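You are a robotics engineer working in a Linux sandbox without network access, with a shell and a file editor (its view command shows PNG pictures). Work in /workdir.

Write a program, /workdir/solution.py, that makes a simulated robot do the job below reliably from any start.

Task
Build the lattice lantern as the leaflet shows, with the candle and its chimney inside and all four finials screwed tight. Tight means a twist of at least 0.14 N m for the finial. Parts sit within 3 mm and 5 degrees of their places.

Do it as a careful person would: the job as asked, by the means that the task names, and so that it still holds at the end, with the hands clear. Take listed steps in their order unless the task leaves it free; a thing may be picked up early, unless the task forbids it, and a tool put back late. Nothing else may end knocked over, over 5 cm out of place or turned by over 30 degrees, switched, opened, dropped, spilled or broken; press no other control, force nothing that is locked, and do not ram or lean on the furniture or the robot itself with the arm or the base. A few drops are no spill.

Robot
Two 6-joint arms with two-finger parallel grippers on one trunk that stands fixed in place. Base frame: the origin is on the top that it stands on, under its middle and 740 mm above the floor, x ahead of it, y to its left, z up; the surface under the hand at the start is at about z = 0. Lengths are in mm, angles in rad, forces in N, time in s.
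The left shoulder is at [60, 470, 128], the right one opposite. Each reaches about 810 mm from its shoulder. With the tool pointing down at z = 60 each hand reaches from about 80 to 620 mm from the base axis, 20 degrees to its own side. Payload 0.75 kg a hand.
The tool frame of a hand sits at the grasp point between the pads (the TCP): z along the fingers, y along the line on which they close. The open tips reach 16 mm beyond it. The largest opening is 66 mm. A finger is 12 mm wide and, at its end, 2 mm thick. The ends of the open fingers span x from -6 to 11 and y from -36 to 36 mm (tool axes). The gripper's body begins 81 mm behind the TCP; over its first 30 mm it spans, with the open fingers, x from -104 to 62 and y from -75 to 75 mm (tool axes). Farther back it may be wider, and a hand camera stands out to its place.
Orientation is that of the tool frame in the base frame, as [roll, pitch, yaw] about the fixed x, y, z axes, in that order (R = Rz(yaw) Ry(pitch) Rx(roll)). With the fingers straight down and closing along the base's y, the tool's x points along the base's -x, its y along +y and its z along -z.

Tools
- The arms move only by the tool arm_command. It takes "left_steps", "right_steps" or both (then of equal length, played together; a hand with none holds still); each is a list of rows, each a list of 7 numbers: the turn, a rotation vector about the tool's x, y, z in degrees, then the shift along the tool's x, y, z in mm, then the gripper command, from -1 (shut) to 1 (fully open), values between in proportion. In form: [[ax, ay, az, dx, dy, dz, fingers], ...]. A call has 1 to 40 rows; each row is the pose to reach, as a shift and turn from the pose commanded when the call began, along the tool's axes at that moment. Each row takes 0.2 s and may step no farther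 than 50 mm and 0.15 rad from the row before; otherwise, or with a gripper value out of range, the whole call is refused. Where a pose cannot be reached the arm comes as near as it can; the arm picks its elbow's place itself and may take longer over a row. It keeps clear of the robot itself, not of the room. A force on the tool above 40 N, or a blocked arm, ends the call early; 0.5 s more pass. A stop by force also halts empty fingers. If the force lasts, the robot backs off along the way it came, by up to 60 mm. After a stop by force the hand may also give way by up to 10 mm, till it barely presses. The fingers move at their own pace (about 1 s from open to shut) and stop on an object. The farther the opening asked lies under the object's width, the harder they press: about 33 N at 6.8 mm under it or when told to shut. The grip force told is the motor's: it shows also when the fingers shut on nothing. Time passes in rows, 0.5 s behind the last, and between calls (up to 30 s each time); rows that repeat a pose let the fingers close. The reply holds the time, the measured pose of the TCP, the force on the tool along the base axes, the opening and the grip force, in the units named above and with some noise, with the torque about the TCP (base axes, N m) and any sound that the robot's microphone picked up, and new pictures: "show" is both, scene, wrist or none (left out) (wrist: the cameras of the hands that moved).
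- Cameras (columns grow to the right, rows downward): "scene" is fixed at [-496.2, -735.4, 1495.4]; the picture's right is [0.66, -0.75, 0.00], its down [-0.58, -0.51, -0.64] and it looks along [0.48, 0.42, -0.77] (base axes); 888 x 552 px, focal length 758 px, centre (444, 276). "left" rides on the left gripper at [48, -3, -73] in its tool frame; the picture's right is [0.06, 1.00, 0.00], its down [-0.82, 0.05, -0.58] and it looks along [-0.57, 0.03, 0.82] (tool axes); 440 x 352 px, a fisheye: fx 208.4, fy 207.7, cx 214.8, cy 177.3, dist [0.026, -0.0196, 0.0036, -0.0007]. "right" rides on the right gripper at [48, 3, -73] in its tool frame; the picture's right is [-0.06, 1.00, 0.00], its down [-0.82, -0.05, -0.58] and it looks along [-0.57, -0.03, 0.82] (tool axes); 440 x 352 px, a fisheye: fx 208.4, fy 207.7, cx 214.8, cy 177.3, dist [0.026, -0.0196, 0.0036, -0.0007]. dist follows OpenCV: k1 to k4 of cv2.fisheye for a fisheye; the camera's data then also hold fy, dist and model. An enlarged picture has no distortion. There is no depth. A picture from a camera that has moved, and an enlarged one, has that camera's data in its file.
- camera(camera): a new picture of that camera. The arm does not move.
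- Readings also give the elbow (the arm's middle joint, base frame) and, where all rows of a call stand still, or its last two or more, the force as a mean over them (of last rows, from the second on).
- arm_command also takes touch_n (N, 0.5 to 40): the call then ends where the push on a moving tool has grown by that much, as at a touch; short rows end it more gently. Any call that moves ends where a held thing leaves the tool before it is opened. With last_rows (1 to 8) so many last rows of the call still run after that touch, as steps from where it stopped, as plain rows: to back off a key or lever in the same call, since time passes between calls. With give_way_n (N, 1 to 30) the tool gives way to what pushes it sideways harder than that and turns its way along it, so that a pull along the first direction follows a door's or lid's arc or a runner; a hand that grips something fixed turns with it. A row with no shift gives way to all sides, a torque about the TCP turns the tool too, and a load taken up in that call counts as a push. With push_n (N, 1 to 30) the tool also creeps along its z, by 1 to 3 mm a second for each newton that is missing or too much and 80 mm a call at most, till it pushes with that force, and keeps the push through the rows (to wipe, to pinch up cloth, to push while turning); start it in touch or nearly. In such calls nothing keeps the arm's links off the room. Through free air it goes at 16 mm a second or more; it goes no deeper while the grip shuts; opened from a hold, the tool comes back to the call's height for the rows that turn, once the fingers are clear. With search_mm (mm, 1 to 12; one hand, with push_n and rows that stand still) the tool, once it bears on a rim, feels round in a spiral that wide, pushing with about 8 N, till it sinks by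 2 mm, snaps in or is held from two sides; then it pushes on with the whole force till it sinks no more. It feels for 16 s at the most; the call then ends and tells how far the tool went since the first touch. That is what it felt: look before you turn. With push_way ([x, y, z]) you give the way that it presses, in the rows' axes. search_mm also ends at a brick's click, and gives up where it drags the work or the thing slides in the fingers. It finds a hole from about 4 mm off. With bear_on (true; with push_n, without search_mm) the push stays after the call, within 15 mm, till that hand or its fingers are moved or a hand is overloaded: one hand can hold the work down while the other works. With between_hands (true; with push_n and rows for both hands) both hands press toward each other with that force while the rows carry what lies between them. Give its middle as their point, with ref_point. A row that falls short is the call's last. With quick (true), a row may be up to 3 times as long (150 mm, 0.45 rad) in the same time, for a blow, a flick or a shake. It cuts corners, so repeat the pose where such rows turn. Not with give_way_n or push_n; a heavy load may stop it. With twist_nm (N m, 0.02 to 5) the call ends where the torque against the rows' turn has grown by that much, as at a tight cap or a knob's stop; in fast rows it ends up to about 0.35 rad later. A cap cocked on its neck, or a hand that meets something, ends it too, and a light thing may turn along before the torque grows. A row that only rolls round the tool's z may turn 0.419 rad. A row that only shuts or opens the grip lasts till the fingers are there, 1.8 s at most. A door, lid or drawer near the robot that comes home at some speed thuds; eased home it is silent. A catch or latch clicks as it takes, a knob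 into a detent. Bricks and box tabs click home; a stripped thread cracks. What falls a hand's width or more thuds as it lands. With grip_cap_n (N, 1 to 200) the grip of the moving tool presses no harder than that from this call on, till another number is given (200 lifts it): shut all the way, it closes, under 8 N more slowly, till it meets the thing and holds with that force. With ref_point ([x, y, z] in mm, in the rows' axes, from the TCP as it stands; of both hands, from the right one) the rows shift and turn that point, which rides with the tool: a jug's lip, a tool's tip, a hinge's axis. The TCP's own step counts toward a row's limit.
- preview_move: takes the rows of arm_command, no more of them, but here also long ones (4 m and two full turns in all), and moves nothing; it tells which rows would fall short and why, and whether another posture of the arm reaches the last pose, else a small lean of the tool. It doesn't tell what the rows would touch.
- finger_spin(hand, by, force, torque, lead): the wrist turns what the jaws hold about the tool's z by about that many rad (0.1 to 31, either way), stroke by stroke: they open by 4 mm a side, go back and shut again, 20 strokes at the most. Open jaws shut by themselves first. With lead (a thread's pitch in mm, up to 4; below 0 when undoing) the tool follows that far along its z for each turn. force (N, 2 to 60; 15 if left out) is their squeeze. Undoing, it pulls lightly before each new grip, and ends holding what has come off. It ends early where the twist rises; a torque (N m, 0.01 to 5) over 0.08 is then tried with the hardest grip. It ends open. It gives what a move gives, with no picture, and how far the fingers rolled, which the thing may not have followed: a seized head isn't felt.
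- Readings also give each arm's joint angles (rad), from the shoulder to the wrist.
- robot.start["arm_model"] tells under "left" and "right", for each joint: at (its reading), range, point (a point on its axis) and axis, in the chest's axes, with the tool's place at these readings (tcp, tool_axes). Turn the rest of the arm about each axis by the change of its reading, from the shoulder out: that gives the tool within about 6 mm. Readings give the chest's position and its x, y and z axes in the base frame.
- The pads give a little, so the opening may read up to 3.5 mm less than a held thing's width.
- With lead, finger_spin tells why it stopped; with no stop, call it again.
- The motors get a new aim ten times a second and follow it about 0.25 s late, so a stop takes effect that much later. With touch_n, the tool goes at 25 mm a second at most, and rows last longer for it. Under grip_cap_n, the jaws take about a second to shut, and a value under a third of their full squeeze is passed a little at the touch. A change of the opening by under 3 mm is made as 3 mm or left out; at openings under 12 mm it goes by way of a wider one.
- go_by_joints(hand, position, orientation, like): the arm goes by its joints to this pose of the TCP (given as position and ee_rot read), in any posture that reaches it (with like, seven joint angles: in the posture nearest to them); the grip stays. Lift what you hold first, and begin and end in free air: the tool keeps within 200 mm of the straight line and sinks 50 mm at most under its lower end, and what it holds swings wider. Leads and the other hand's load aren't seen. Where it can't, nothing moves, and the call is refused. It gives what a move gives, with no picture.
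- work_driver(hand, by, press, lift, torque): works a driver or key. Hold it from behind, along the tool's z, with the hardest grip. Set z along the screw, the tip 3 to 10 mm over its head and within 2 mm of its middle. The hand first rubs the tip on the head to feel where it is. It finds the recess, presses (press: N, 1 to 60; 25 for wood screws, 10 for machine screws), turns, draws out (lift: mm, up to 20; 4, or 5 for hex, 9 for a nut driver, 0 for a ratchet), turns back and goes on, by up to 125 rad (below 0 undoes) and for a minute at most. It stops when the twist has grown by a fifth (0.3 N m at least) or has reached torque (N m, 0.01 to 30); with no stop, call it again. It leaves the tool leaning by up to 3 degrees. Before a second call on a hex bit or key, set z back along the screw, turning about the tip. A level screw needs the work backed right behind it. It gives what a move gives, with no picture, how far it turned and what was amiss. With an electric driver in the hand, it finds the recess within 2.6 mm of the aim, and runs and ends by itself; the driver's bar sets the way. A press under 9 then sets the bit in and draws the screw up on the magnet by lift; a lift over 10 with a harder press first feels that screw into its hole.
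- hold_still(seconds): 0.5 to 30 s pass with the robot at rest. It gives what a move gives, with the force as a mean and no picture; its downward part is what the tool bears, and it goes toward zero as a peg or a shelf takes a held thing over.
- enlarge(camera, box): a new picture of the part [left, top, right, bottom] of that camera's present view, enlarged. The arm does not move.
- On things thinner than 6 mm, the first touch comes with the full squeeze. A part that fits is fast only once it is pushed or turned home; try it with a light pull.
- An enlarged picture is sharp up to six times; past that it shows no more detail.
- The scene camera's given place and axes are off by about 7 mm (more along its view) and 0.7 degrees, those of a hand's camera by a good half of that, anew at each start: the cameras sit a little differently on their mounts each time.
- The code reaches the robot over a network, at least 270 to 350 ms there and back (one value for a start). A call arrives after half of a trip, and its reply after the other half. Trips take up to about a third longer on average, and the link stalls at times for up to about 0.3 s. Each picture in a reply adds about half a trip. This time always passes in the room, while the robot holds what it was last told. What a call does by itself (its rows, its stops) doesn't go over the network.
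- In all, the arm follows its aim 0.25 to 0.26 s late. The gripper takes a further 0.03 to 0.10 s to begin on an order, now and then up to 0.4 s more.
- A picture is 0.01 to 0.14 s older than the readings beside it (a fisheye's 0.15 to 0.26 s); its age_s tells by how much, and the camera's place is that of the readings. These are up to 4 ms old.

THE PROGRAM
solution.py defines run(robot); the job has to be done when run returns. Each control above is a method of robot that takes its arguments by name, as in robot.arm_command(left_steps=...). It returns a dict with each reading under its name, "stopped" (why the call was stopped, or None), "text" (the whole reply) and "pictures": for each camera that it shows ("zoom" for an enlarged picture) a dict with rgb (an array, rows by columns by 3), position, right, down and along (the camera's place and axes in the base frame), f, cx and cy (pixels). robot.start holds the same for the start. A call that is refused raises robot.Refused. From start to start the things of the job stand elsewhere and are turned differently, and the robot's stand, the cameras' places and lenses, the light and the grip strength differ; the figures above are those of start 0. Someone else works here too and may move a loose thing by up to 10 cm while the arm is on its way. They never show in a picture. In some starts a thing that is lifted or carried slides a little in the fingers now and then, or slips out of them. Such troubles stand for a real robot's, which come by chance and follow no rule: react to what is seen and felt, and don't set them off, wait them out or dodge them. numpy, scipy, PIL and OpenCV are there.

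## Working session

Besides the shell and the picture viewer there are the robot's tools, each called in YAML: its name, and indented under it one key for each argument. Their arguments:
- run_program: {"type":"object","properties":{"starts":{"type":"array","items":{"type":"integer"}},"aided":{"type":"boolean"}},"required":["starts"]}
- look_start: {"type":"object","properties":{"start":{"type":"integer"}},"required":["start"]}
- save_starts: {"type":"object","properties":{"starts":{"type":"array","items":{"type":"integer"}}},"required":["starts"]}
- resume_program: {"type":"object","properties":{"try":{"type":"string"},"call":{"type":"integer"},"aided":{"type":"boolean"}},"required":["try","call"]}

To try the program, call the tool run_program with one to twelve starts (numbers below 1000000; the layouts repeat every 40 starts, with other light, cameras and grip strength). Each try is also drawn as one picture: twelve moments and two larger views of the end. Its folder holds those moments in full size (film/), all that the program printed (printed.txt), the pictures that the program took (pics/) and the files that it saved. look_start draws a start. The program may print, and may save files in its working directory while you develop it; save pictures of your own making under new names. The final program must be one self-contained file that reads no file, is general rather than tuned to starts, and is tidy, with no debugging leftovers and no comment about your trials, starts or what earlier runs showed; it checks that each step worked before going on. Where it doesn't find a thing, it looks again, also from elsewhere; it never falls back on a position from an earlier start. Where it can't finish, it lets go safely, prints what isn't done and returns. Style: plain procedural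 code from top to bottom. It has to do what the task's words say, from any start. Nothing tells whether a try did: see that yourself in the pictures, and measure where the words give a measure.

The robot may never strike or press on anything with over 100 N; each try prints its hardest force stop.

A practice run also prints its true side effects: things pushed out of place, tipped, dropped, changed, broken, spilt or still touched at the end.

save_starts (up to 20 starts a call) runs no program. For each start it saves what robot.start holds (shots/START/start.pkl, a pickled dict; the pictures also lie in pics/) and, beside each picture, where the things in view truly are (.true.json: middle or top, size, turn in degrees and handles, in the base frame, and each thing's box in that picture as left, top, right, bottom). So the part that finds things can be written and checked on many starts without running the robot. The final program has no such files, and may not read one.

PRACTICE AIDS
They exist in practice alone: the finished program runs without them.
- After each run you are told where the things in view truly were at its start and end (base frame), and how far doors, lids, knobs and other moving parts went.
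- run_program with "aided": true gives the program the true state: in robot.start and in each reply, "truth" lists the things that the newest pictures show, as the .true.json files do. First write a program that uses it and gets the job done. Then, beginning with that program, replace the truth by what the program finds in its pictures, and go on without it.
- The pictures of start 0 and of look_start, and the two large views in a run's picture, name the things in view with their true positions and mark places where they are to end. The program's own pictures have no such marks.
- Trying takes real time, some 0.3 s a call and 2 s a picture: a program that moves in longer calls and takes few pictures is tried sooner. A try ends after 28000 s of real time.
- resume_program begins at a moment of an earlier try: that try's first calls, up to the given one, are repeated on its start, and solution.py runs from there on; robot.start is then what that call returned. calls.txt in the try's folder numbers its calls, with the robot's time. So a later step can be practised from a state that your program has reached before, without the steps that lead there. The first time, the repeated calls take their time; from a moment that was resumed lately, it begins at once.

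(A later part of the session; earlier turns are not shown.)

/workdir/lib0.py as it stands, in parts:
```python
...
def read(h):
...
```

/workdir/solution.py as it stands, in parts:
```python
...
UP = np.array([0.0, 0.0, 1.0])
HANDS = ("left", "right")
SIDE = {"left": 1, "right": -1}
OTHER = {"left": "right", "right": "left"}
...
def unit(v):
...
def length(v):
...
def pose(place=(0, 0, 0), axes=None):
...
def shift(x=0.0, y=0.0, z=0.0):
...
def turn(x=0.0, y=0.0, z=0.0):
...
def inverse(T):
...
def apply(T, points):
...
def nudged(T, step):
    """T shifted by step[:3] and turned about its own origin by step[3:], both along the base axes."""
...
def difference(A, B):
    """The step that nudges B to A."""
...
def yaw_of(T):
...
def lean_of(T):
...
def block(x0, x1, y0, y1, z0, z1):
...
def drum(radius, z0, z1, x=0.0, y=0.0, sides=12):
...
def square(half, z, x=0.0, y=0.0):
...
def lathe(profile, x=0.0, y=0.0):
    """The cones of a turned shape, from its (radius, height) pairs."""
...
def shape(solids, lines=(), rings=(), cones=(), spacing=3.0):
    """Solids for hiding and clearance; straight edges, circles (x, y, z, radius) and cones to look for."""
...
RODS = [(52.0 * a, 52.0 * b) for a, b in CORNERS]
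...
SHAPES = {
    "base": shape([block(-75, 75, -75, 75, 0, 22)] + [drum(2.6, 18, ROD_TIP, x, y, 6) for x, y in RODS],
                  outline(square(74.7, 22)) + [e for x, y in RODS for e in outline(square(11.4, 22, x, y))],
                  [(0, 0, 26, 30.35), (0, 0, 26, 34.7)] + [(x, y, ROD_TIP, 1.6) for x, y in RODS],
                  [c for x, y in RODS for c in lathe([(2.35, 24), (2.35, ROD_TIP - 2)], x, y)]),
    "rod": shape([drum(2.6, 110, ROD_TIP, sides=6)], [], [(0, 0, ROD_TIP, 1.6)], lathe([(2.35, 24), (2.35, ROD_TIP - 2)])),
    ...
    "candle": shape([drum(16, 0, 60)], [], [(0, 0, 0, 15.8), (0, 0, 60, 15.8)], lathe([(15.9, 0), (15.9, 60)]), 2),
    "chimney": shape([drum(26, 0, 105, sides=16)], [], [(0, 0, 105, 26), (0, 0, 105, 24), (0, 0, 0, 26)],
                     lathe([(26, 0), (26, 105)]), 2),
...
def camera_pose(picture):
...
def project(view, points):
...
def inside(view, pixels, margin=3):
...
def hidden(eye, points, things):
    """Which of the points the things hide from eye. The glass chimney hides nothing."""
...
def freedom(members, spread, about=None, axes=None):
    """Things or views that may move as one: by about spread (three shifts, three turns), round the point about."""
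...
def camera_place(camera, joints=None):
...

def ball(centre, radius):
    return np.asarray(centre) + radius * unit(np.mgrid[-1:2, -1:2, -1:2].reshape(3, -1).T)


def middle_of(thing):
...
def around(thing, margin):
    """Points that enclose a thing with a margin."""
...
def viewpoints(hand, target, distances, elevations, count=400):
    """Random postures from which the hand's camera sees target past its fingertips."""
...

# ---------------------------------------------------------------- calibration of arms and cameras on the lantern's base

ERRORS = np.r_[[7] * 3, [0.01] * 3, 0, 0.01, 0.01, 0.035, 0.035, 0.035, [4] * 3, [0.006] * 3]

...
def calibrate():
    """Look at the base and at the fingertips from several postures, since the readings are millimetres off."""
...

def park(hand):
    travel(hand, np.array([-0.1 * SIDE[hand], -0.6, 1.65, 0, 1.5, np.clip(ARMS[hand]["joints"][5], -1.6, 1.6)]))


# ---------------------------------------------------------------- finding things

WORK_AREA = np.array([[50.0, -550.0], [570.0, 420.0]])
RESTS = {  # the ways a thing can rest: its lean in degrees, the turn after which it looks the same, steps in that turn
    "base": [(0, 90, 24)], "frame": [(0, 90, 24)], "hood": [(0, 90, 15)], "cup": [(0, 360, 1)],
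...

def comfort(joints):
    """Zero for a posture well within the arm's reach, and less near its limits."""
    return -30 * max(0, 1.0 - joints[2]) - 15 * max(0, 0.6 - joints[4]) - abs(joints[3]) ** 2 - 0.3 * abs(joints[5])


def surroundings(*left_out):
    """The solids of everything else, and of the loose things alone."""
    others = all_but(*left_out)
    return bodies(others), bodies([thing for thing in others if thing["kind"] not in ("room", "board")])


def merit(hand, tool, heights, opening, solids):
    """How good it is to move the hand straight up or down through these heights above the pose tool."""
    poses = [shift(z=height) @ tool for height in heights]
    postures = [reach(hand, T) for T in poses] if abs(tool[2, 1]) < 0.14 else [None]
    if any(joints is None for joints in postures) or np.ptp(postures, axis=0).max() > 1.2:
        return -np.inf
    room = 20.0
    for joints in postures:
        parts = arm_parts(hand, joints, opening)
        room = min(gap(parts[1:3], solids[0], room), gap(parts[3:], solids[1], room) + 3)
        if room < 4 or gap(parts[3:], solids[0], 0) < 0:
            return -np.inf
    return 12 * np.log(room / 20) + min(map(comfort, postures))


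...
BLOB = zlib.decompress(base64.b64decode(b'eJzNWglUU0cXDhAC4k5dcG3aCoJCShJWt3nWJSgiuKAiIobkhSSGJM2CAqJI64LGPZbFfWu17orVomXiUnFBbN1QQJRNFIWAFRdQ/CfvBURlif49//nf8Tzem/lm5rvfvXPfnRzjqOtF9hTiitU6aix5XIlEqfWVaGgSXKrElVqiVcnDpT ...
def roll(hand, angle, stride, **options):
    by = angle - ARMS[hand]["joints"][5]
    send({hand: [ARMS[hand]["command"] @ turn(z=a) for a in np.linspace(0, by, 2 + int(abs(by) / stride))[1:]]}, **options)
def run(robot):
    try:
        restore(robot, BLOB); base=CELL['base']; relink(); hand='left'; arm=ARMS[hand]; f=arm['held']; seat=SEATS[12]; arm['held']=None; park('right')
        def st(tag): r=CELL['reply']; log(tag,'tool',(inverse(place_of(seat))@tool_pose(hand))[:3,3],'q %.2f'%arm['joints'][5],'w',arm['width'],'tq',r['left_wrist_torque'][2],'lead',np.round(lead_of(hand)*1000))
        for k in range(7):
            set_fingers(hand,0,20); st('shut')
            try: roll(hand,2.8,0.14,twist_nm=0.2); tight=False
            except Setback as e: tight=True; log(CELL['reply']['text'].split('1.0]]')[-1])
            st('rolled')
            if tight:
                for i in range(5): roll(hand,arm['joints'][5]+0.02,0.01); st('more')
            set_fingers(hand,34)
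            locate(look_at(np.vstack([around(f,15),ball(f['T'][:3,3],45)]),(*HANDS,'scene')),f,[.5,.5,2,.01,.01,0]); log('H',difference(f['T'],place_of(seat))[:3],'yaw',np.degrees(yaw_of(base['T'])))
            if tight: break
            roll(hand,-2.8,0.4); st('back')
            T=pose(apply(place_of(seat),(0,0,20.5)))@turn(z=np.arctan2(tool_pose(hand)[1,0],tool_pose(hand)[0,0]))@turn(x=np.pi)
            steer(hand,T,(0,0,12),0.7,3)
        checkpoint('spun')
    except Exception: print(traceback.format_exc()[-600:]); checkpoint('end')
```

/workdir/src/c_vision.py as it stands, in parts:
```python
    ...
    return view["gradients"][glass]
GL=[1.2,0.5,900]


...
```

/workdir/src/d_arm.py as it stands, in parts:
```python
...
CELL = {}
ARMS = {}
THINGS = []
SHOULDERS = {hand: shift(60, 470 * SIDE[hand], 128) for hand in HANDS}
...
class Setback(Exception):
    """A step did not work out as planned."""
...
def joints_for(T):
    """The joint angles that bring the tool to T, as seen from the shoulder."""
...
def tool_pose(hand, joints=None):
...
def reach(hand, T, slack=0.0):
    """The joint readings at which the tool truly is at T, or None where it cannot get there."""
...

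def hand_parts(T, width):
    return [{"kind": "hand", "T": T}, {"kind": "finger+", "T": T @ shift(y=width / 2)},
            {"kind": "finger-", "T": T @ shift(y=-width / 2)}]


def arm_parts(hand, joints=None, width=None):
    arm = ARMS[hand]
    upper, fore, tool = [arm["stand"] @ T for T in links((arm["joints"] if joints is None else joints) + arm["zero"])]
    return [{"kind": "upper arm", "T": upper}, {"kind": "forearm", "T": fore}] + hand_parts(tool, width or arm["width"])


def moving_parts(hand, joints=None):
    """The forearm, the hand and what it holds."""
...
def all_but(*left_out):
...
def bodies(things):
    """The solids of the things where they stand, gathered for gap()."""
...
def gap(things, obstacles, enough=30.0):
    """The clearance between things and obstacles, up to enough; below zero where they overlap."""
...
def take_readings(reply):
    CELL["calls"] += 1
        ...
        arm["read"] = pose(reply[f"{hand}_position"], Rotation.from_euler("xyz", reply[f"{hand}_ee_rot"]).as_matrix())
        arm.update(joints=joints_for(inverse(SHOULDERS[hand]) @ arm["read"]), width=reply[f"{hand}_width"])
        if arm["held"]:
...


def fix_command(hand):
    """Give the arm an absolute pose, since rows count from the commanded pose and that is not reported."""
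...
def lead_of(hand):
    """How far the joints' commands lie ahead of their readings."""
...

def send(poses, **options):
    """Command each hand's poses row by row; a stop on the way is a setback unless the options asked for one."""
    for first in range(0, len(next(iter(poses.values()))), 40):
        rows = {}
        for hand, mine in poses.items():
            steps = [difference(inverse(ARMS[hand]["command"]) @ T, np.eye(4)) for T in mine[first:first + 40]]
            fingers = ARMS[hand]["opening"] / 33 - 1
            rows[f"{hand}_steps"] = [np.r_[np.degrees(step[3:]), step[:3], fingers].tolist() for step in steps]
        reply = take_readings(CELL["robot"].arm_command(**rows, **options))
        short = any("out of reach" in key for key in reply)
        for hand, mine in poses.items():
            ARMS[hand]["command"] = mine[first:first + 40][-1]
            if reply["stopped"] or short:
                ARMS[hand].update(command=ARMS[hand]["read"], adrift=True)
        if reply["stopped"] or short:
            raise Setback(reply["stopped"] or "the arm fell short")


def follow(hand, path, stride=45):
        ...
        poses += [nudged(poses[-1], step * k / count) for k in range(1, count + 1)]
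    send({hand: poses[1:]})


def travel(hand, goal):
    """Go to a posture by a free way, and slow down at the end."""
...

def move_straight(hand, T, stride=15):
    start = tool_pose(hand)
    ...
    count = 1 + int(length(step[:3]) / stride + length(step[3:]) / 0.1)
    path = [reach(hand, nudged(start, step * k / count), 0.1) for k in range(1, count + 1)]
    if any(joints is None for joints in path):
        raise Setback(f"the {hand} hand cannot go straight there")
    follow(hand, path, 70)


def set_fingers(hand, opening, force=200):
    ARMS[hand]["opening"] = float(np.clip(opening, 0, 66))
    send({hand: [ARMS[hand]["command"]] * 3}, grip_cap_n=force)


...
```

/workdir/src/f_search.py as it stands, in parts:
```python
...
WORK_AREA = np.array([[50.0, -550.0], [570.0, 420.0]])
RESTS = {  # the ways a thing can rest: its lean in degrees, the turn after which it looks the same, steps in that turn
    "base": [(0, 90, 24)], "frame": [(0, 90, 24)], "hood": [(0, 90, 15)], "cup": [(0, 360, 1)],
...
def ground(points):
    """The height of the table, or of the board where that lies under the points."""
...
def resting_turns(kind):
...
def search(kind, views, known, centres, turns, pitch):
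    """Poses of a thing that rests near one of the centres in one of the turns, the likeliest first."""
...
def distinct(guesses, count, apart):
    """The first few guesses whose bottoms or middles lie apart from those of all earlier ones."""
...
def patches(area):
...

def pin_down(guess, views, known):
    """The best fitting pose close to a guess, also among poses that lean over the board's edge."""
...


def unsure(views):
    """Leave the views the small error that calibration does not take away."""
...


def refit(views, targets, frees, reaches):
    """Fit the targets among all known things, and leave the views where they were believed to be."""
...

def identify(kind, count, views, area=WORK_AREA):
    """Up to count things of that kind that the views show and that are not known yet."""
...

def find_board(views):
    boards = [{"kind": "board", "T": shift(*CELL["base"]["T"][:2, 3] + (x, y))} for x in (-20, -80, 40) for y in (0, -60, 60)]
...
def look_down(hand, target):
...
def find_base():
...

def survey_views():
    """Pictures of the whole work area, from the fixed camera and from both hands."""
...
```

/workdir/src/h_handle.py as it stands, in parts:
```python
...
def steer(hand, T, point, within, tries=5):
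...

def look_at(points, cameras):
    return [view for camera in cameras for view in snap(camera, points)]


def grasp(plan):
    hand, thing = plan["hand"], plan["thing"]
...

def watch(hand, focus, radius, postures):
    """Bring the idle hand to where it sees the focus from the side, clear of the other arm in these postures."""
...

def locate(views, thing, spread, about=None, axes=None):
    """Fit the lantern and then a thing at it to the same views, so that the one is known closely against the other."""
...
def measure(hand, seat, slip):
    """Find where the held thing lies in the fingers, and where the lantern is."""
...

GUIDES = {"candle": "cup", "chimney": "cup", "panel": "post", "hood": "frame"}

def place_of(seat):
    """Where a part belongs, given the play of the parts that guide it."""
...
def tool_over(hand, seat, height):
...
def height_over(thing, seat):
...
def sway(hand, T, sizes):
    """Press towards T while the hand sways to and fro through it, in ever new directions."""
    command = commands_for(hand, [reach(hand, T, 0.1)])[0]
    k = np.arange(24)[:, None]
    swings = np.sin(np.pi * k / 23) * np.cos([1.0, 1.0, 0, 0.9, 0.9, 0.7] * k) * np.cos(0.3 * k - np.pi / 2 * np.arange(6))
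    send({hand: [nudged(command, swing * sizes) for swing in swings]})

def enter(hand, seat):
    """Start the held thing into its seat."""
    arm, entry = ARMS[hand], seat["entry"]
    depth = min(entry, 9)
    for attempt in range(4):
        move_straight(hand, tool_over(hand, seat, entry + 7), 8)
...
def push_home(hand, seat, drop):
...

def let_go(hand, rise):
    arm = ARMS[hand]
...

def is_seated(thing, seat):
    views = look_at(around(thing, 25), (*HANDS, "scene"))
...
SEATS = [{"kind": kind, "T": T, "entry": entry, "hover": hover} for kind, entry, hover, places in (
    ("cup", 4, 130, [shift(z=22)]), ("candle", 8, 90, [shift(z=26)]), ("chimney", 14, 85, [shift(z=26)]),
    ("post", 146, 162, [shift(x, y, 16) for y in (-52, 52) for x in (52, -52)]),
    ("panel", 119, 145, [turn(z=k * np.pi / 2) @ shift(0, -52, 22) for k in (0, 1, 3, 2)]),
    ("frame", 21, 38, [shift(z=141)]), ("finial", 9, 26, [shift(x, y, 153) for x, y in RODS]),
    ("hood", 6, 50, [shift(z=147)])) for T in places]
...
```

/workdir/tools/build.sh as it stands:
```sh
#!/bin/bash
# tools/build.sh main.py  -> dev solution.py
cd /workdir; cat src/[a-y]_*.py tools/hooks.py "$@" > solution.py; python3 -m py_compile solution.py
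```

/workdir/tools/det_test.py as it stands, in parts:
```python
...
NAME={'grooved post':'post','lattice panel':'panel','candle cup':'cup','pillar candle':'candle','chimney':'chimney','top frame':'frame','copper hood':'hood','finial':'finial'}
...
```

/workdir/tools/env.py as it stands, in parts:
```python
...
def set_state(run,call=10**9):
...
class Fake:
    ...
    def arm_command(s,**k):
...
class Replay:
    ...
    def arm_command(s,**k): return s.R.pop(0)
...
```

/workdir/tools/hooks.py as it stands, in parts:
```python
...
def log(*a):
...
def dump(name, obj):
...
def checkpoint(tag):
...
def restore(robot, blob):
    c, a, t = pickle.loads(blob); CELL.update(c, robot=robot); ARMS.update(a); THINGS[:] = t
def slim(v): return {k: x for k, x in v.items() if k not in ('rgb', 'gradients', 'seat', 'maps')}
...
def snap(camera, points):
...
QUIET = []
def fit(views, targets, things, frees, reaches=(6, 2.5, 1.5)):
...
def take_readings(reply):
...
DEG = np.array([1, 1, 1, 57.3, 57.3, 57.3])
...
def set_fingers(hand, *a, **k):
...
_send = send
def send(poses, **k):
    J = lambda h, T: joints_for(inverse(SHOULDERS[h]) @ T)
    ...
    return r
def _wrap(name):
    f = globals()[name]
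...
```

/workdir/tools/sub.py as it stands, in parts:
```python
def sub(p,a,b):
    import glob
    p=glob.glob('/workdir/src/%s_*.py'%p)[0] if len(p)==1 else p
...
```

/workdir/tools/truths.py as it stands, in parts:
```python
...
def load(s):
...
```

```bash
cd /workdir && python3 - <<'E'
exec(open('tools/sub.py').read())
sub('c','GL[0]','0.8'); sub('c','GL[1]','0.3'); sub('c','GL[2]','3200'); sub('c','GL=[1.2,0.5,900]\n','')
sub('b','''    "chimney": shape(''','''    "wick": shape([drum(0.5, 60, 68, sides=4)], cones=lathe([(0.8, 61), (0.8, 67.5)]), spacing=0.5),
    "chimney": shape(''')
sub('d','''    return [{"kind": "upper arm", "T": upper}, {"kind": "forearm", "T": fore}] + hand_parts(tool, width or arm["width"])''',
'''    width = width or max(arm["width"], arm["opening"])
    return [{"kind": "upper arm", "T": upper}, {"kind": "forearm", "T": fore}, {"kind": "hand", "T": tool},
            {"kind": "finger+", "T": tool @ shift(y=width / 2)}, {"kind": "finger-", "T": tool @ shift(y=-width / 2)}]''')
sub('d','''def hand_parts(T, width):
    return [{"kind": "hand", "T": T}, {"kind": "finger+", "T": T @ shift(y=width / 2)},
            {"kind": "finger-", "T": T @ shift(y=-width / 2)}]
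''','''def posture(hand, T):
    joints = reach(hand, T, 0.1)
    if joints is None:
        raise Setback(f"the {hand} hand does not reach that far")
    return joints
''')
sub('d','''    path = [reach(hand, nudged(start, step * k / count), 0.1) for k in range(1, count + 1)]
    if any(joints is None for joints in path):
        raise Setback(f"the {hand} hand cannot go straight there")
    follow(hand, path, 70)''','''    follow(hand, [posture(hand, nudged(start, step * k / count)) for k in range(1, count + 1)], 70)''')
sub('d','''    """Command each hand's poses row by row; a stop on the way is a setback unless the options asked for one."""
    for first in range(0, len(next(iter(poses.values()))), 40):
        rows = {}
        for hand, mine in poses.items():
            steps = [difference(inverse(ARMS[hand]["command"]) @ T, np.eye(4)) for T in mine[first:first + 40]]
            fingers = ARMS[hand]["opening"] / 33 - 1
            rows[f"{hand}_steps"] = [np.r_[np.degrees(step[3:]), step[:3], fingers].tolist() for step in steps]
        reply = take_readings(CELL["robot"].arm_command(**rows, **options))
        short = any("out of reach" in key for key in reply)
        for hand, mine in poses.items():
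            ARMS[hand]["command"] = mine[first:first + 40][-1]
            if reply["stopped"] or short:
                ARMS[hand].update(command=ARMS[hand]["read"], adrift=True)
        if reply["stopped"] or short:
            raise Setback(reply["stopped"] or "the arm fell short")
''','''    """Command the poses row by row; a stop on the way is a setback."""
    arm = ARMS[hand]
    arm["parked"] = False
    for batch in [poses[first:first + 40] for first in range(0, len(poses), 40)]:
        steps = [difference(inverse(arm["command"]) @ T, np.eye(4)) for T in batch]
        rows = [np.r_[np.degrees(step[3:]), step[:3], arm["opening"] / 33 - 1].tolist() for step in steps]
        reply = take_readings(CELL["robot"].arm_command(**{f"{hand}_steps": rows}, **options))
        if reply["stopped"] or any("out of reach" in key for key in reply):
            arm.update(command=arm["read"], adrift=True)
            raise Setback(reply["stopped"] or f"the {hand} arm fell short")
        arm["command"] = batch[-1]
''')
sub('d','def send(poses, **options):','def send(hand, poses, **options):')
sub('d','send({hand: poses[1:]})','send(hand, poses[1:])')
sub('d','send({hand: [ARMS[hand]["command"]] * 3}, grip_cap_n=force)','send(hand, [ARMS[hand]["command"]] * 3, grip_cap_n=force)')
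sub('d','''width=reply[f"{hand}_width"])''','''width=reply[f"{hand}_width"],
                   twist=-arm["read"][:3, 2] @ reply[f"{hand}_wrist_torque"])''')
sub('e','''def park(hand):
    travel(hand, np.array([-0.1 * SIDE[hand], -0.6, 1.65, 0, 1.5, np.clip(ARMS[hand]["joints"][5], -1.6, 1.6)]))
''','')
s=open('src/d_arm.py').read()
s=s.replace('''def move_straight(''','''def park(hand):
    arm = ARMS[hand]
    if not arm["parked"]:
        travel(hand, np.array([-0.1 * SIDE[hand], -0.6, 1.65, 0, 1.5, np.clip(arm["joints"][5], -1.6, 1.6)]))
        arm.update(parked=True, opening=arm["opening"] if arm["held"] else 66.0)


def move_straight(''');open('src/d_arm.py','w').write(s)
sub('e','''def ball(centre''','''def look_at(points, cameras):
    return [view for camera in cameras for view in snap(camera, points)]


def ball(centre''')
sub('e','''

# ---------------------------------------------------------------- calibration''','''

def comfort(joints):
    """Zero for a posture well within the arm's reach, and less near its limits."""
    return -30 * max(0, 1.0 - joints[2]) - 15 * max(0, 0.6 - joints[4]) - abs(joints[3]) ** 2 - 0.3 * abs(joints[5])


def watch(hand, focus, postures, distances=(150, 330), elevations=(0.3, 0.9)):
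    """Bring an idle hand to where it has a free sight of the focus, clear of the other arm in these postures."""
    if ARMS[hand]["opening"] < 66:
        park(hand)
    other = [part for joints in postures for part in moving_parts(OTHER[hand], joints)]
    obstacles, sights = bodies(THINGS + other), all_but(ARMS[OTHER[hand]]["held"]) + other[:4]
    first = unit((camera_place(OTHER[hand], postures[0])[:3, 3] - focus)[:2])

    def worth(joints):
        eye = camera_place(hand, joints)[:3, 3]
        room = gap(moving_parts(hand, joints), obstacles, 45)
        return (min(room - 45, 5 * (room - 30)) / 10 - 6 * hidden(eye, ball(focus, 25), sights).mean()
                + comfort(joints) / 3 - 2 * (unit((eye - focus)[:2]) @ first) ** 2 - length(eye - focus) / 60)

    travel(hand, max([ARMS[hand]["joints"], *viewpoints(hand, focus, distances, elevations, 1000)][-999:], key=worth))


# ---------------------------------------------------------------- calibration''')
sub('e','''    travel(hand, max([ARMS[hand]["joints"], *viewpoints(hand, focus, distances, elevations, 1000)][-999:], key=worth))''','''    travel(hand, max(viewpoints(hand, focus, distances, elevations, 1000), key=worth, default=ARMS[hand]["joints"]))''')

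s=open('src/f_search.py').read()
a=s.index('def pin_down'); b=s.index('def unsure'); c=s.index('def identify'); d=s.index('def find_board'); e=s.index('def survey_views')
s=s[:a]+s[b:c]+'''def pin_down(guess, views):
    """The best fitting pose close to a guess, also among poses that lean over the board's edge."""
    kind, centre, random = guess["kind"], middle_of(guess), np.random.default_rng(CELL["calls"])
    views = [view for view in views if inside(view, project(view, centre), -20)]
    turns = resting_turns(kind) + [pose(axes=guess["T"][:3, :3])]
    if np.ptp(ground(around(guess, 8))) > 0:
        most = 0.9 if kind == "finial" else 0.4
        turns += [turn(*np.eye(3)[k % 2] * random.uniform(-most, most)) @ turns[random.integers(len(turns))]
                  for k in range(6 * len(turns) + 20)]
    guesses = search(kind, views, THINGS, [centre[:2]], turns, 1.2)[:5]
    for thing in guesses:
        free = freedom([thing], [1.5, 1.5, 1.5, 0.04, 0.04, 0.08], middle_of(thing))
        thing["support"] = refit(views, [thing], [free], (3, 2, 1.5))
    return max(guesses, key=lambda thing: thing["support"])


def end_for_end(thing):
    return thing["T"] @ shift(z=SHAPES[thing["kind"]]["corners"][:, 2].max()) @ turn(x=np.pi)


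def inspect(guess, views):
    """Look at a guess from close by; on a lying candle, also for the end that has the wick."""
    hand = "left" if middle_of(guess)[1] > 0 else "right"
    park(OTHER[hand])
    watch(hand, middle_of(guess), [ARMS[OTHER[hand]]["joints"]], (280, 420), (0.8, 1.5))
    close = snap(hand, around(guess, 30))
    thing = pin_down(guess, close + views)
    if thing["kind"] == "candle" and lean_of(thing["T"]) > 1:
        wicks = [{"kind": "wick", "T": T, "candle": T} for T in (thing["T"], end_for_end(thing))]
        for wick in wicks:
            wick["support"] = fit(close + views, [wick], [thing], [freedom([wick], [0.7, 0.7, 0, 0, 0, 0])], (2,))
        log('WICK', [w['support'] for w in wicks])
        thing["T"] = max(wicks, key=lambda wick: wick["support"])["candle"]
    return thing


def missing(kind):
    return COUNTS[kind] - sum(thing["kind"] == kind for thing in THINGS)


def identify(kind, views, area):
    """Add to the known things those of a kind that the views show within the area."""
    guesses = search(kind, views, THINGS, patches(area), resting_turns(kind), 4)
    guesses = [pin_down(guess, views) for guess in distinct(guesses, missing(kind) + (6 if kind == "finial" else 3), 18)]
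    for thing in sorted(guesses, key=lambda guess: -guess["support"]):
        others = bodies([other for other in THINGS if other["kind"] in ("base", *COUNTS)])
        if missing(kind) and thing["support"] > 0.2 and gap([thing], others) > -4:
            first = thing
            if thing["support"] < 0.5 or lean_of(thing["T"]) > 1:
                thing = inspect(thing, views)
            log('ID', kind, middle_of(thing).round(), 'lean %d s %.2f -> %.2f' % (np.degrees(lean_of(thing['T'])), first['support'], thing['support']))
            if thing["support"] > 0.42 and gap([thing], others) > -4:
                THINGS.append(thing)


'''+s[d:e]+'''def survey(area):
    """Pictures of an area, from the fixed camera and from the hands."""
    xs, ys = [np.linspace(low, high, 1 + int(np.ceil((high - low) / 270))) for low, high in np.transpose(area)]
    strips = [[block(a - 15, b + 15, c - 15, d + 15, 0, 60) for a, b in zip(xs, xs[1:])] for c, d in zip(ys, ys[1:])]
    park_both()
    views = [view for strip in strips for tile in strip for view in snap("scene", tile)]
    for strip in strips:
        hand = "left" if np.mean(strip, (0, 1))[1] > 0 else "right"
        park(OTHER[hand])
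        look_down(hand, np.mean(strip, (0, 1)))
        views += [view for tile in strip for view in snap(hand, tile)]
    return views


def look_for(kinds, areas):
    """Search one area after the other, with the hands kept high, till no thing of these kinds is missing."""
    park_both()
    THINGS[:] = all_but(UNKNOWN) + [UNKNOWN]
    for area in areas:
        views = survey(area) if any(map(missing, kinds)) else []
        if "board" not in CELL:
            find_board(views)
        for kind in filter(missing, kinds):
            identify(kind, views, area)
    THINGS[:] = all_but(UNKNOWN)


def find_again(thing):
    """Search for a thing that has been moved or has fallen, first near the place where it last was."""
    if "seat" in thing:
        del thing.pop("seat")["part"]
    THINGS[:] = all_but(thing)
    centre = np.clip(middle_of(thing)[:2], WORK_AREA[0] + 100, WORK_AREA[1] - 100)
    look_for([thing["kind"]], [(centre - 130, centre + 130), WORK_AREA])


'''
s=s.replace('RESTS = {','''UNKNOWN = {"kind": "unknown", "T": np.eye(4)}
COUNTS = {"frame": 1, "hood": 1, "panel": 4, "post": 4, "cup": 1, "candle": 1, "chimney": 1, "finial": 4}
RESTS = {''')
open('src/f_search.py','w').write(s)
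sub('d','''def move_straight(''','''def park_both():
    for hand in sorted(HANDS, key=lambda hand: -ARMS[hand]["read"][2, 3]):
        park(hand)


def move_straight(''')
E
cat > src/g_grasp.py <<'E'
# ---------------------------------------------------------------- choosing grasps

def part(width, squeeze, turns, pinches, rocks=0):
    """The width between the pads, the grip force, the number of equal turns round the part's axis, pairs of a spot to
    pinch and a tilt of the hand, and the lean from which the part rights itself (both in degrees)."""
    return {"width": width, "squeeze": squeeze, "turns": turns, "pinches": list(pinches), "rocks": rocks}


PARTS = {
    "rod": part(5, 33, 24, product([(0, 0, 142)], range(-20, 31, 10))),
    "cup": part(60, 20, 24, product([(0, 0, 12)], range(-30, 41, 10))),
    "candle": part(32, 15, 24, product([(0, 0, 49)], range(-110, 111, 10)), 8),
    "chimney": part(52, 15, 24, product([(0, 0, 92)], range(-110, 111, 10))),
    "post": part(22, 33, 4, product([(0, 0, 115)], [-90, *range(-65, 66, 5), 90])),
    "panel": part(5, 33, 2, product([(x, 0, 112) for x in (0, -25, 25)], range(-70, 71, 10))),
    "frame": part(30, 33, 4, product([(0, 52, 7.5), (0, -52, 7.5)], range(-30, 31, 10))),
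    "hood": part(23, 25, 4, product([(0, 0, 42)], range(-30, 41, 10))),
    "finial": part(21, 25, 24, [((np.sign(tilt), 0, 9 if abs(tilt) < 90 else 6), tilt) for lean in (30, 60, 70, 100, 130, 160)
                                for tilt in (lean, -lean)] + [((-3, 0, 9), 0)], 24)}
PAD = np.array([3.0, 0.0, 10.0])
LIFT = 45.0


def pinch(spot, tilt):
    """The tool's pose, in a thing's own axes, with the pads at spot and the hand tilted from above."""
    return pose(spot) @ turn(y=np.pi + np.radians(tilt)) @ pose(-PAD)


def surroundings(*left_out):
    """The solids of everything else, and of the loose things alone."""
    others = all_but(*left_out)
    return bodies(others), bodies([thing for thing in others if thing["kind"] not in ("room", "board")])


def merit(hand, tool, heights, opening, solids):
    """How good it is to move the hand straight up or down through these heights above the pose tool."""
    postures = [reach(hand, shift(z=height) @ tool) for height in heights] if abs(tool[2, 1]) < 0.3 else [None]
    if any(joints is None for joints in postures) or np.ptp(postures, axis=0).max() > 1.2:
        return -np.inf
    room = 20.0
    for joints in postures:
        parts = arm_parts(hand, joints, opening)
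        room = min(gap(parts[1:3], solids[0], room), gap(parts[3:], solids[1], room) + 3)
        if room < 4 or gap(parts[3:], solids[0], 0) < 0:
            return -np.inf
    return 12 * np.log(room / 20) + min(map(comfort, postures)) - 100 * tool[2, 1] ** 2


def best_turn(hand, kind, grip, T, heights, spare, solids):
    """Of the poses in which a thing at T looks the same, the one that suits the grip best, with its merit."""
    turns = PARTS[kind]["turns"]
    level = np.arctan2(T[2, 1], T[2, 0]) if turns > 4 else 0
    poses = [T @ turn(z=level + 2 * np.pi * k / turns) for k in range(turns)]
    merits = [merit(hand, S @ grip, heights, min(66, PARTS[kind]["width"] + spare), solids) for S in poses]
    return max(merits), poses[np.argmax(merits)]


def ranked(plans):
    return sorted([plan for plan in plans if plan["merit"] > -np.inf], key=lambda plan: -plan["merit"])


def takings(thing, solids, tilts=(0, 180), hands=HANDS):
    """The ways to take a thing where it is, the best first. Lying posts and chimneys have no upper end."""
    kind, poses, found = thing["kind"], [thing["T"]], []
    if kind in ("post", "chimney") and lean_of(thing["T"]) > 1:
        poses.append(end_for_end(thing))
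    for hand, (spot, tilt), T in product(hands, PARTS[kind]["pinches"], poses):
        if tilts[0] <= abs(tilt) <= tilts[1]:
            worth, start = best_turn(hand, kind, pinch(spot, tilt), T, (0, LIFT / 2, LIFT), 14, solids)
            found.append({"merit": worth - 0.04 * abs(tilt - 15), "hand": hand, "thing": thing,
                          "grip": pinch(spot, tilt), "start": start, "tilt": tilt})
    return ranked(found)


def moves(ways, goal, solids, hover=LIFT, drops=(0,), rocks=0):
    """The ways that also serve to lower the thing to goal from hover mm above, and let it go some drop higher."""
    found = []
    for way, drop in product(ways, drops):
        kind, lean = way["thing"]["kind"], np.radians(np.clip(abs(way["tilt"]) - 38, 0, rocks))
        rock = shift(z=PARTS[kind]["width"] / 2 * np.sin(lean)) @ turn(y=-np.sign(way["tilt"]) * lean)
        worth, end = best_turn(way["hand"], kind, rock @ way["grip"], goal, np.linspace(drop, hover, 4), 8, solids)
        found.append(dict(way, merit=way["merit"] + worth - 0.4 * drop, end=end @ rock, rest=end, drop=drop))
    return ranked(found)


def free_spots(thing, radius, solids, hands):
    """Level places out of the lantern's way with room for a thing, those at the easiest reach of the hands first."""
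    spots, random = [], np.random.default_rng(CELL["calls"])
    for x, y in random.uniform((105, -480), (470, 380), (500, 2)):
        levels = ground(np.array(square(radius + 12, 0, x, y)))
        if np.ptp(levels) == 0 and np.abs((x, y) - HOME).max() > 115 + radius:
            T = shift(x, y, levels[0])
            if gap([{"kind": "finial", "T": T}], solids[1], radius + 25) >= radius + 25:
                spots.append(T)
    return sorted(spots, key=lambda T: max(abs(length((T - SHOULDERS[hand])[:2, 3]) - 380) for hand in hands))


def moves_aside(thing, hands, lying=False):
    """Ways to stand or lay a thing on a free spot from which one of the hands can take it on."""
    kind, solids, found = thing["kind"], surroundings(thing), []
    ways, corners = takings(thing, solids, (0, 180 if lying else 90)), SHAPES[kind]["corners"]
    ways = [way for hand in HANDS for way in [way for way in ways if way["hand"] == hand][:5]]
    lean = turn(y=np.radians(RESTS[kind][lying][0]))
    rest = pose(-middle_of({"kind": kind, "T": lean}) * (1, 1, 0) - UP * apply(lean, corners)[:, 2].min()) @ lean
    for hand in hands if ways else ():
        shared = [hand] if any(way["hand"] == hand for way in ways) else HANDS
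        for count, spot in enumerate(free_spots(thing, length(apply(rest, corners)[:, :2]).max(), solids, shared)[:80]):
            if count < 12 or not found:
                goal = spot @ turn(z=np.arctan2(*(SHOULDERS[hand] - spot)[1::-1, 3])) @ rest
                for onward in takings({"kind": kind, "T": goal}, solids, (60, 60) if lying else (0, 0), [hand])[:1]:
                    found += [dict(plan, merit=plan["merit"] + onward["merit"])
                              for plan in moves(ways, goal, solids, rocks=0 if lying else PARTS[kind]["rocks"])]
    return ranked(found)


E
python3 - <<'E'
s=open('/workdir/src/h_handle.py').read()
def cut(a,b):
    global s
    i=s.index(a); j=s.index(b) if b else len(s); out=s[i:j]; s=s[:i]+s[j:]; return out
cut('def look_at','def grasp'); cut('def watch','def locate'); cut('def is_seated',None); cut('def grasp','def locate'); cut('def let_go',None)
s=s.replace('def locate','''def holds(hand, kind):
    return -4 < ARMS[hand]["width"] - PARTS[kind]["width"] < 3


def grasp(plan):
    hand, thing = plan["hand"], plan["thing"]
    arm, kind = ARMS[hand], thing["kind"]
    park(OTHER[hand])
    thing["T"], arm["opening"] = plan["start"], min(66.0, PARTS[kind]["width"] + 14.0)
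    travel(hand, posture(hand, shift(z=LIFT) @ thing["T"] @ plan["grip"]))
    spread = [2, 2, 0.5, 0.015, 0.015, 0.04] if lean_of(thing["T"]) < 0.1 else [2, 2, 1, 0.04, 0.04, 0.05]
    if refit(look_at(around(thing, 15), (hand, "scene")), [thing], [freedom([thing], spread)], (7, 2.5, 1.5)) < 0.3:
        raise Setback(f"the {kind} is not where it was")
    tool = thing["T"] @ plan["grip"]
    move_straight(hand, shift(z=18) @ tool)
    steer(hand, shift(z=16) @ tool, PAD, 1.5, 3)
    move_straight(hand, shift(z=1) @ tool, 6)
    steer(hand, tool, PAD, 0.7, 3)
    set_fingers(hand, 0, PARTS[kind]["squeeze"])
    if not holds(hand, kind):
        raise Setback(f"the fingers missed the {kind}")
    arm.update(held=thing, grasp=inverse(tool_pose(hand)) @ thing["T"])
    plan["start"] = thing["T"]


def rise(hand, height):
    """Go straight up by that height, or by as much of it as is in reach."""
    while height > 10 and reach(hand, shift(z=height) @ tool_pose(hand), 0.05) is None:
        height -= 10
    move_straight(hand, shift(z=height) @ tool_pose(hand), 8)


def let_go(hand, kind, height=LIFT):
    ARMS[hand]["held"] = None
    set_fingers(hand, max(PARTS[kind]["width"], ARMS[hand]["width"] if ARMS[hand]["opening"] == 0 else 0) + 8)
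    rise(hand, height)


def set_down(hand, T):
    """Bring the held thing to the pose T on the table, and let it go."""
    tool = T @ inverse(ARMS[hand]["grasp"])
    travel(hand, posture(hand, shift(z=LIFT) @ tool))
    move_straight(hand, shift(z=22) @ tool, 8)
    steer(hand, shift(z=20) @ tool, ARMS[hand]["grasp"][:3, 3], 1, 3)
    move_straight(hand, shift(z=-1) @ tool, 3)
    steer(hand, shift(z=-1) @ tool, PAD, 0.3, 1)
    let_go(hand, ARMS[hand]["held"]["kind"])


def locate''')
s=s.replace('reach(hand, T, 0.1)])[0]','posture(hand, T)])[0]').replace('send({hand: [nudged(command, swing * sizes) for swing in swings]})','send(hand, [nudged(command, swing * sizes) for swing in swings])')
s=s.replace('''    arm, entry = ARMS[hand], seat["entry"]
    depth = min(entry, 9)
''','''    arm, entry, depth = ARMS[hand], seat["entry"], seat["depth"]
''')
s=s.replace('''GUIDES = {''','''SEATS = [{"kind": kind, "T": T, "entry": entry, "depth": depth, "hover": hover} for kind, entry, depth, hover, places in (
    ("cup", 4, 4, 130, [shift(z=22)]), ("candle", 8, 8, 90, [shift(z=26)]), ("chimney", 14, 9, 85, [shift(z=26)]),
    ("post", 146, 9, 162, [shift(x, y, 16) for y in (-52, 52) for x in (52, -52)]),
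    ("panel", 119, 9, 145, [turn(z=k * np.pi / 2) @ shift(0, -52, 22) for k in (0, 1, 3, 2)]),
    ("frame", 21, 9, 38, [shift(z=141)]), ("finial", 9, 4.5, 26, [shift(x, y, 153) for x, y in RODS]),
    ("hood", 6, 6, 50, [shift(z=147)])) for T in places]
GUIDES = {''')
s+='''def roll(hand, angle, stride, **options):
    """Roll the wrist to that angle."""
    by = angle - ARMS[hand]["joints"][5]
    send(hand, [ARMS[hand]["command"] @ turn(z=a) for a in np.linspace(0, by, 2 + int(abs(by) / stride))[1:]], **options)


def screw(hand, seat):
    """Turn a finial down stroke by stroke till it stands a twist well over the one asked for."""
    arm, finial = ARMS[hand], seat["part"]
    arm["held"] = None
    park(OTHER[hand])
    for stroke in range(12):
        try:
            roll(hand, 2.75, 0.14, twist_nm=0.2)
        except Setback:
            for _ in range(6):
                roll(hand, arm["joints"][5] + 0.02, 0.01)
                log('  twist', arm['twist'], arm['joints'][5], lead_of(hand)[5])
                if arm["twist"] > 0.22:
                    seat["tight"] = True
                    return
        set_fingers(hand, 34)
        roll(hand, -2.8, 0.4)
        finial["T"] = place_of(seat) @ shift(z=max(0, 4 - 0.7 * stroke))
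        locate(look_at(ball(finial["T"][:3, 3], 60), (hand, "scene")), finial, [0.3, 0.3, 1.5, 0, 0, 0])
        log('  H', height_over(finial, seat), np.degrees(yaw_of(CELL['base']['T'])))
        upright = turn(z=np.arctan2(*tool_pose(hand)[1::-1, 0])) @ turn(x=np.pi)
        steer(hand, pose(apply(place_of(seat), (0, 0, 20.5))) @ upright, (0, 0, 12), 0.6, 4)
        set_fingers(hand, 0, PARTS["finial"]["squeeze"])
        if not holds(hand, "finial"):
            break
    raise Setback("the finial does not get tight")


def insert(plan):
    """Take a part to its seat, or take hold again of one that is not yet home."""
    hand, thing, seat = plan["hand"], plan["thing"], plan["seat"]
    seat["T"] = seat["T"] @ inverse(place_of(seat)) @ plan["end"]
    grasp(plan)
    if "part" not in seat:
        rise(hand, LIFT)
        postures = [posture(hand, tool_over(hand, seat, z)) for z in (seat["entry"], plan["drop"], seat["hover"])]
        travel(hand, postures[-1])
        watch(OTHER[hand], apply(place_of(seat), (0, 0, seat["entry"] + 5)), postures)
        measure(hand, seat, 2.5)
        enter(hand, seat)
        seat["part"], thing["seat"] = thing, seat
    if seat["kind"] == "finial":
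        screw(hand, seat)
    else:
        push_home(hand, seat, plan["drop"])
    let_go(hand, seat["kind"], LIFT if seat["entry"] > 100 else max(LIFT, seat["hover"]))


def is_seated(seat, hand):
    """Look whether the part that the hand has let go sits in its seat."""
    thing = seat["part"]
    if ARMS[OTHER[hand]]["parked"]:
        watch(OTHER[hand], apply(place_of(seat), (0, 0, seat["entry"] + 5)), [ARMS[hand]["joints"]])
    views, results = look_at(around(thing, 30), (*HANDS, "scene")), []
    for thing["T"] in (place_of(seat) @ shift(z=2), thing["T"]):
        locate(views, thing, [1, 1, 3, 0.015, 0.015, 0.06], middle_of(thing))
        results.append((thing["support"], inverse(place_of(seat)) @ thing["T"]))
    support, offset = max(results, key=lambda result: result[0])
    thing["T"], period = place_of(seat) @ offset, 2 * np.pi / PARTS[seat["kind"]]["turns"]
    twisted = period > 1 and abs((yaw_of(offset) + period / 2) % period - period / 2) > 0.06
    log("RESULT", thing["kind"], difference(offset, np.eye(4)) * DEG, [r[0].round(2) for r in results])
    if support < 0.3:
        find_again(thing)
    elif length(offset[:2, 3]) < 2.3 and offset[2, 3] < 1.8 and lean_of(offset) < 0.045 and not twisted:
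        return seat["kind"] != "finial" or "tight" in seat
    elif seat["kind"] not in ("post", "panel", "frame", "finial"):
        del thing["seat"], seat["part"]
    return False


'''
open('/workdir/src/h_handle.py','w').write(s)
E
cat > src/i_job.py <<'E'
# ---------------------------------------------------------------- the job

def plans_for(seat):
    """Ways to get on with a seat: a move straight to it or, failing that, to a spot from where it can go on."""
    kind, goal = seat["kind"], place_of(seat)
    tilts = (0, 0) if kind == "finial" else (0, 70)
    if "part" in seat:
        period = 2 * np.pi / PARTS[kind]["turns"]
        return [dict(way, seat=seat, drop=0, end=goal @ turn(z=round(yaw_of(inverse(goal) @ way["start"]) / period) * period))
                for way in takings(seat["part"], surroundings(seat["part"]), tilts)]
    hands = [hand for hand in HANDS if SIDE[hand] * seat["T"][1, 3] > -10]
    loose = sorted([thing for thing in THINGS if thing["kind"] == kind and "seat" not in thing],
                   key=lambda thing: -SIDE[hands[0]] * thing["T"][1, 3])
    drops = (0, 10, 20, 30) if kind in ("post", "panel") else (0,)
    plans = ranked([dict(plan, seat=seat) for thing in loose for solids in [surroundings(thing)]
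                    for plan in moves(takings(thing, solids, tilts), goal, solids, seat["hover"], drops)])
    for thing in loose if kind != "panel" else ():
        plans = plans or moves_aside(thing, hands) or plans_to_free(thing)
    return plans


def plans_to_free(thing):
    """Ways to move a thing to any open place, or else to move away a neighbour that is in the way of that."""
    plans = moves_aside(thing, HANDS) or (moves_aside(thing, HANDS, True) if lean_of(thing["T"]) > 1 else [])
    for other in sorted(all_but(thing), key=lambda other: length(middle_of(other) - middle_of(thing))):
        if not plans and other["kind"] in MOVABLE and "seat" not in other and takings(thing, surroundings(thing, other)):
            plans = moves_aside(other, HANDS)
    return plans


def carry_out(plans):
    if not plans:
        raise Setback("no hand can take the part as it lies")
    plan = CELL["under way"] = plans[0]
    log("PLAN", plan["thing"]["kind"], plan["hand"], 'tilt', plan["tilt"], 'drop', plan["drop"], 'merit %.0f' % plan["merit"], plan['start'][:3, 3].round(), 'lean %d' % np.degrees(lean_of(plan['start'])), 'seat' if 'seat' in plan else plan['end'][:3, 3].round())
    if "seat" in plan:
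        plan["seat"]["hand"] = plan["hand"]
        insert(plan)
    else:
        grasp(plan)
        rise(plan["hand"], LIFT)
        set_down(plan["hand"], plan["end"])
        plan["thing"]["T"] = plan["rest"]
    del CELL["under way"]


def recover():
    """After a move that broke off: put back what is still held, draw back, and find out where the part is."""
    if "under way" not in CELL:
        return
    plan = CELL["under way"]
    hand, thing, seat = plan["hand"], plan["thing"], plan.get("seat")
    if ARMS[hand]["adrift"]:
        fix_command(hand)
    held = ARMS[hand]["held"] and ARMS[hand]["width"] > PARTS[thing["kind"]]["width"] / 2
    over = seat and length(difference(thing["T"], place_of(seat))[:2]) < 10
    if over and (not held or height_over(thing, seat) < seat["entry"] - seat["depth"] / 2):
        seat["part"], thing["seat"] = thing, seat
    if held and "seat" not in thing and thing["kind"] != "rod":
        set_down(hand, plan["start"])
    else:
        let_go(hand, thing["kind"])
    del CELL["under way"]
    if "seat" not in thing and thing["kind"] != "rod":
        find_again(thing)


def persist(step, tries):
    """Repeat a step till it reports that it is done."""
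    for _ in range(tries):
        try:
            recover()
            if step():
                return
        except (Setback, CELL["robot"].Refused) as setback:
            print(f"Trying again: {setback}."); log('SETBACK', setback)
    raise Setback("it did not work in many tries")


def fill(seat):
    """One move towards filling a seat. Tells whether it is filled."""
    if "part" in seat and is_seated(seat, seat["hand"]):
        return True
    if missing(seat["kind"]):
        look_for([seat["kind"]], [WORK_AREA])
    carry_out(plans_for(seat))
    return False


HOME = np.array([295.0, 5.0])
MOVABLE = ("cup", "candle", "chimney", "hood", "finial")


def draw_near():
    """One pull at a rod that slides the base towards where both hands reach all of it. Tells whether it is there."""
    base, way = CELL["base"], HOME - CELL["base"]["T"][:2, 3]
    solids, pulls = surroundings(base)[1], [(length(way) - 7, None, None)]
    for x, y in RODS:
        for distance in range(5, 100, 5):
            T = base["T"] @ shift(*distance * unit((x, y)))
            if gap([{"kind": "base", "T": T}], solids) < 8:
                break
            pulls.append((length(T[:2, 3] - HOME), shift(x, y), T @ inverse(base["T"])))
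    _, corner, motion = min(pulls, key=lambda pull: pull[0])
    at_home, plans = bodies([{"kind": "base", "T": shift(*way) @ base["T"]}]), []
    for thing in [thing for thing in THINGS if thing["kind"] in MOVABLE and length(way) > 15]:
        plans = plans or (plans_to_free(thing) if gap([thing], at_home) < 20 else [])
    if plans:
        carry_out(plans)
    elif corner is not None:
        pull({"kind": "rod", "T": base["T"] @ corner}, motion)
    return not plans and corner is None


def pull(rod, motion):
    base, plans = CELL["base"], takings(rod, surroundings())
    if not plans:
        raise Setback("no hand can take the base by its rod")
    hand, before = plans[0]["hand"], rod["T"]
    CELL["under way"] = plans[0]
    grasp(plans[0])
    move_straight(hand, shift(z=2) @ motion @ tool_pose(hand), 4)
    let_go(hand, "rod")
    del CELL["under way"]
    base["T"] = shift(*(rod["T"] - before)[:2, 3]) @ base["T"]
    free = freedom([base], [3, 3, 0, 0, 0, 0.1], rod["T"][:3, 3])
    refit(look_at(around(base, 25), (hand, "scene")), [base], [free], (25, 8, 3, 1.5))
    log('BASE', base['T'][:2, 3], np.degrees(yaw_of(base['T'])))


def begin(robot):
    pictures = robot.start["pictures"]
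    CELL.update(robot=robot, calls=-1, lenses=pictures, scene=camera_pose(pictures["scene"]))
    for hand in HANDS:
        ARMS[hand] = {"stand": SHOULDERS[hand], "zero": np.zeros(6), "held": None, "opening": 66.0,
                      "adrift": True, "parked": False}
    take_readings(robot.start)
    for hand, arm in ARMS.items():
        arm["mount"] = arm["given mount"] = inverse(arm["read"]) @ camera_pose(pictures[hand])
    THINGS[:] = [{"kind": "room", "T": np.eye(4)}, UNKNOWN]


def get_bearings():
    park_both()
    find_base()
    calibrate()
    THINGS.append(CELL["base"])
    return True


def take_stock():
    """Find the parts. Finials that are hidden now can wait till the board is clearer."""
    look_for(COUNTS, [WORK_AREA])
    if any(missing(kind) for kind in COUNTS if kind != "finial"):
        return False
    THINGS.extend([{"kind": "holder", "T": thing["T"]} for thing in THINGS if thing["kind"] == "panel"])
    return True


E
cat > /tmp/main.py <<'E'
def run(robot):
    try:
        begin(robot); persist(get_bearings,3); log(CELL['misfits']); checkpoint('calibrated')
        persist(take_stock,3); checkpoint('stock')
        if LAST>=0: persist(draw_near,16); checkpoint('towed')
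        for k,seat in enumerate(SEATS[:max(0,LAST)]):
            persist(lambda: fill(seat),TRIES); checkpoint('seat%d'%k)
        park_both(); print('ALL DONE')
    except Exception: log(traceback.format_exc()); print(traceback.format_exc()[-200:]); checkpoint('end')
LAST=17; TRIES=8
E
python3 - <<'E'
s=open('/workdir/tools/hooks.py').read()
a=s.index('def send(poses'); b=s.index('def _wrap')
s=s[:a]+'''def send(h, poses, **k):
    J = lambda T: joints_for(inverse(SHOULDERS[h]) @ T)
    q0, c0 = ARMS[h]['joints'], J(ARMS[h]['command'])
    _send(h, poses, **k)
    dump('moves.pkl', dict(call=CELL['calls'], hand=h, q0=q0, c0=c0, rows=[J(T) for T in poses[-4:]], n=len(poses), q1=ARMS[h]['joints'], held=ARMS[h]['held'] and ARMS[h]['held']['kind']))
_pin = pin_down
def pin_down(guess, views):
    QUIET.append(1); t = _pin(guess, views); QUIET.pop()
    vs = [v for v in views if inside(v, project(v, middle_of(t)), -20)]
    dump('pins.pkl', dict(call=CELL['calls'], views=[slim(v) for v in vs], targets=[slim(t)], things=[slim(x) for x in THINGS]))
    return t
_survey = survey
def survey(area):
    vs = _survey(area); dump('surveys.pkl', dict(call=CELL['calls'], area=area, views=[slim(v) for v in vs], things=[slim(x) for x in THINGS])); log('SURVEY', np.round(area).ravel()); return vs
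'''+s[b:]
s=s.replace("ARMS.update(a); THINGS[:] = t","ARMS.update(a); THINGS[:] = [UNKNOWN if x['kind'] == 'unknown' else x for x in t]")
open('/workdir/tools/hooks.py','w').write(s)
E
tools/build.sh /tmp/main.py; python3 -m pyflakes solution.py 2>&1 | head
```

```text
python3.13: No module named pyflakes
```

```bash
cd /workdir && python3 - <<'E'
exec(open('tools/sub.py').read())
sub('f','''    for area in areas:
        views = survey(area) if any(map(missing, kinds)) else []
        if "board" not in CELL:
            find_board(views)
        for kind in filter(missing, kinds):
            identify(kind, views, area)
    THINGS[:] = all_but(UNKNOWN)
''','''    try:
        for area in areas:
            views = survey(area) if any(map(missing, kinds)) else []
            if "board" not in CELL:
                find_board(views)
            for kind in filter(missing, kinds):
                identify(kind, views, area)
    finally:
        THINGS[:] = all_but(UNKNOWN)
''')
sub('i','''        let_go(hand, thing["kind"])
''','''        let_go(hand, thing["kind"], LIFT if "seat" in thing and seat["entry"] > 100 else 135)
''')
E
cat > tools/plan_test.py <<'E'
exec(open('/workdir/tools/det_test.py').read().split("if __name__")[0])
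import copy
def log(*a): pass
S0=copy.deepcopy(SEATS)
def world(s):
    set_state('013_start3'); SEATS[:]=copy.deepcopy(S0); rnd=np.random.default_rng(s)
    for h in HANDS: ARMS[h].update(stand=SHOULDERS[h],zero=np.zeros(6),parked=True)
    T=truths.load(s%40); p=min([x['centre'] for x in T if x['name']=='grooved post'],key=lambda c:c[1])
    CELL['base']={'kind':'base','T':shift(p[0]-55,p[1]-150,12)}; CELL['board']={'kind':'board','T':shift(p[0]-77,p[1]-150,0)}
    THINGS[1:]=[CELL['base'],CELL['board']]
    for x in T:
        g={'kind':NAME[x['name']]}; g['T']=turn(z=np.radians(x['yaw']) if x['tilt']<3 else rnd.uniform(-3,3))@turn(x=np.radians(x['tilt']))
        if 3<=x['tilt']<30 or x['tilt']>115:
            d=np.array(x['centre'][:2])-CELL['board']['T'][:2,3]; e=np.abs(np.abs(d)-(148,375)); n=np.eye(3)[e.argmin()]*np.sign(d[e.argmin()])
            g['T']=turn(*np.cross(UP,n)*np.radians(x['tilt']))@turn(z=np.radians(x['yaw']))
        g['T']=pose(x['centre']-middle_of(g))@g['T']; THINGS.append(g)
        if g['kind']=='panel': THINGS.append({'kind':'holder','T':g['T']})
    while missing('finial'):
        g={'kind':'finial','T':shift(rnd.uniform(110,480),rnd.uniform(-400,340),11)@turn(z=rnd.uniform(-3,3))@turn(x=1.78)}; g['T'][2,3]+=ground(g['T'][None,:3,3])[0]
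        if gap([g],surroundings()[1])>18 and gap([g],surroundings()[0])>-1 and np.ptp(ground(around(g,5)))==0 and min(length((g['T']-SHOULDERS[h])[:2,3]) for h in HANDS)<540: THINGS.append(g)
OUT=[]
def carry_out(plans):
    if not plans: raise Setback('none')
    p=plans[0]; t=p['thing']
    if 'seat' in p:
        t.update(T=p['end'],seat=p['seat']); p['seat']['part']=t; p['seat']['T']=inverse(CELL['base']['T'])@p['end']
        if p['merit']<-35 and t['kind']!='finial' or lean_of(p['start'])>1: OUT.append('%s(%d,%d,%d)'%(t['kind'][:3],p['merit'],p['tilt'],p['drop']))
    else: t['T']=p['rest']; OUT.append('%s%s%s%d'%(t['kind'][:3] if t['kind']!='finial' else '','_' if lean_of(t['T'])>1 else '>',p['hand'][0],p['tilt']))
def pull(rod,motion):
    if not takings(rod,surroundings()): raise Setback('rod')
    CELL['base']['T']=motion@CELL['base']['T']; OUT.append('P')
if __name__=='__main__':
  for s in eval(sys.argv[1]):
    world(s); OUT[:]=[]; t0=time.time(); seat={'kind':'tow'}
    try:
        for _ in range(14):
            CELL['calls']+=1
            if draw_near(): break
        OUT.append(str(CELL['base']['T'][:2,3].round().astype(int)))
        for seat in SEATS:
            for _ in range(6):
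                CELL['calls']+=1
                if 'part' not in seat: carry_out(plans_for(seat))
            if 'part' not in seat: raise Setback('loop')
    except Setback as e: OUT.append('FAIL %s %s'%(seat['kind'],e))
    print(s,'%ds'%(time.time()-t0),*OUT,flush=True)
E
timeout 560 python3 tools/plan_test.py "range(0,40,2)" > /tmp/a.txt 2>&1 & timeout 560 python3 tools/plan_test.py "range(1,40,2)"; wait; cat /tmp/a.txt
```

```text
(no output)
```

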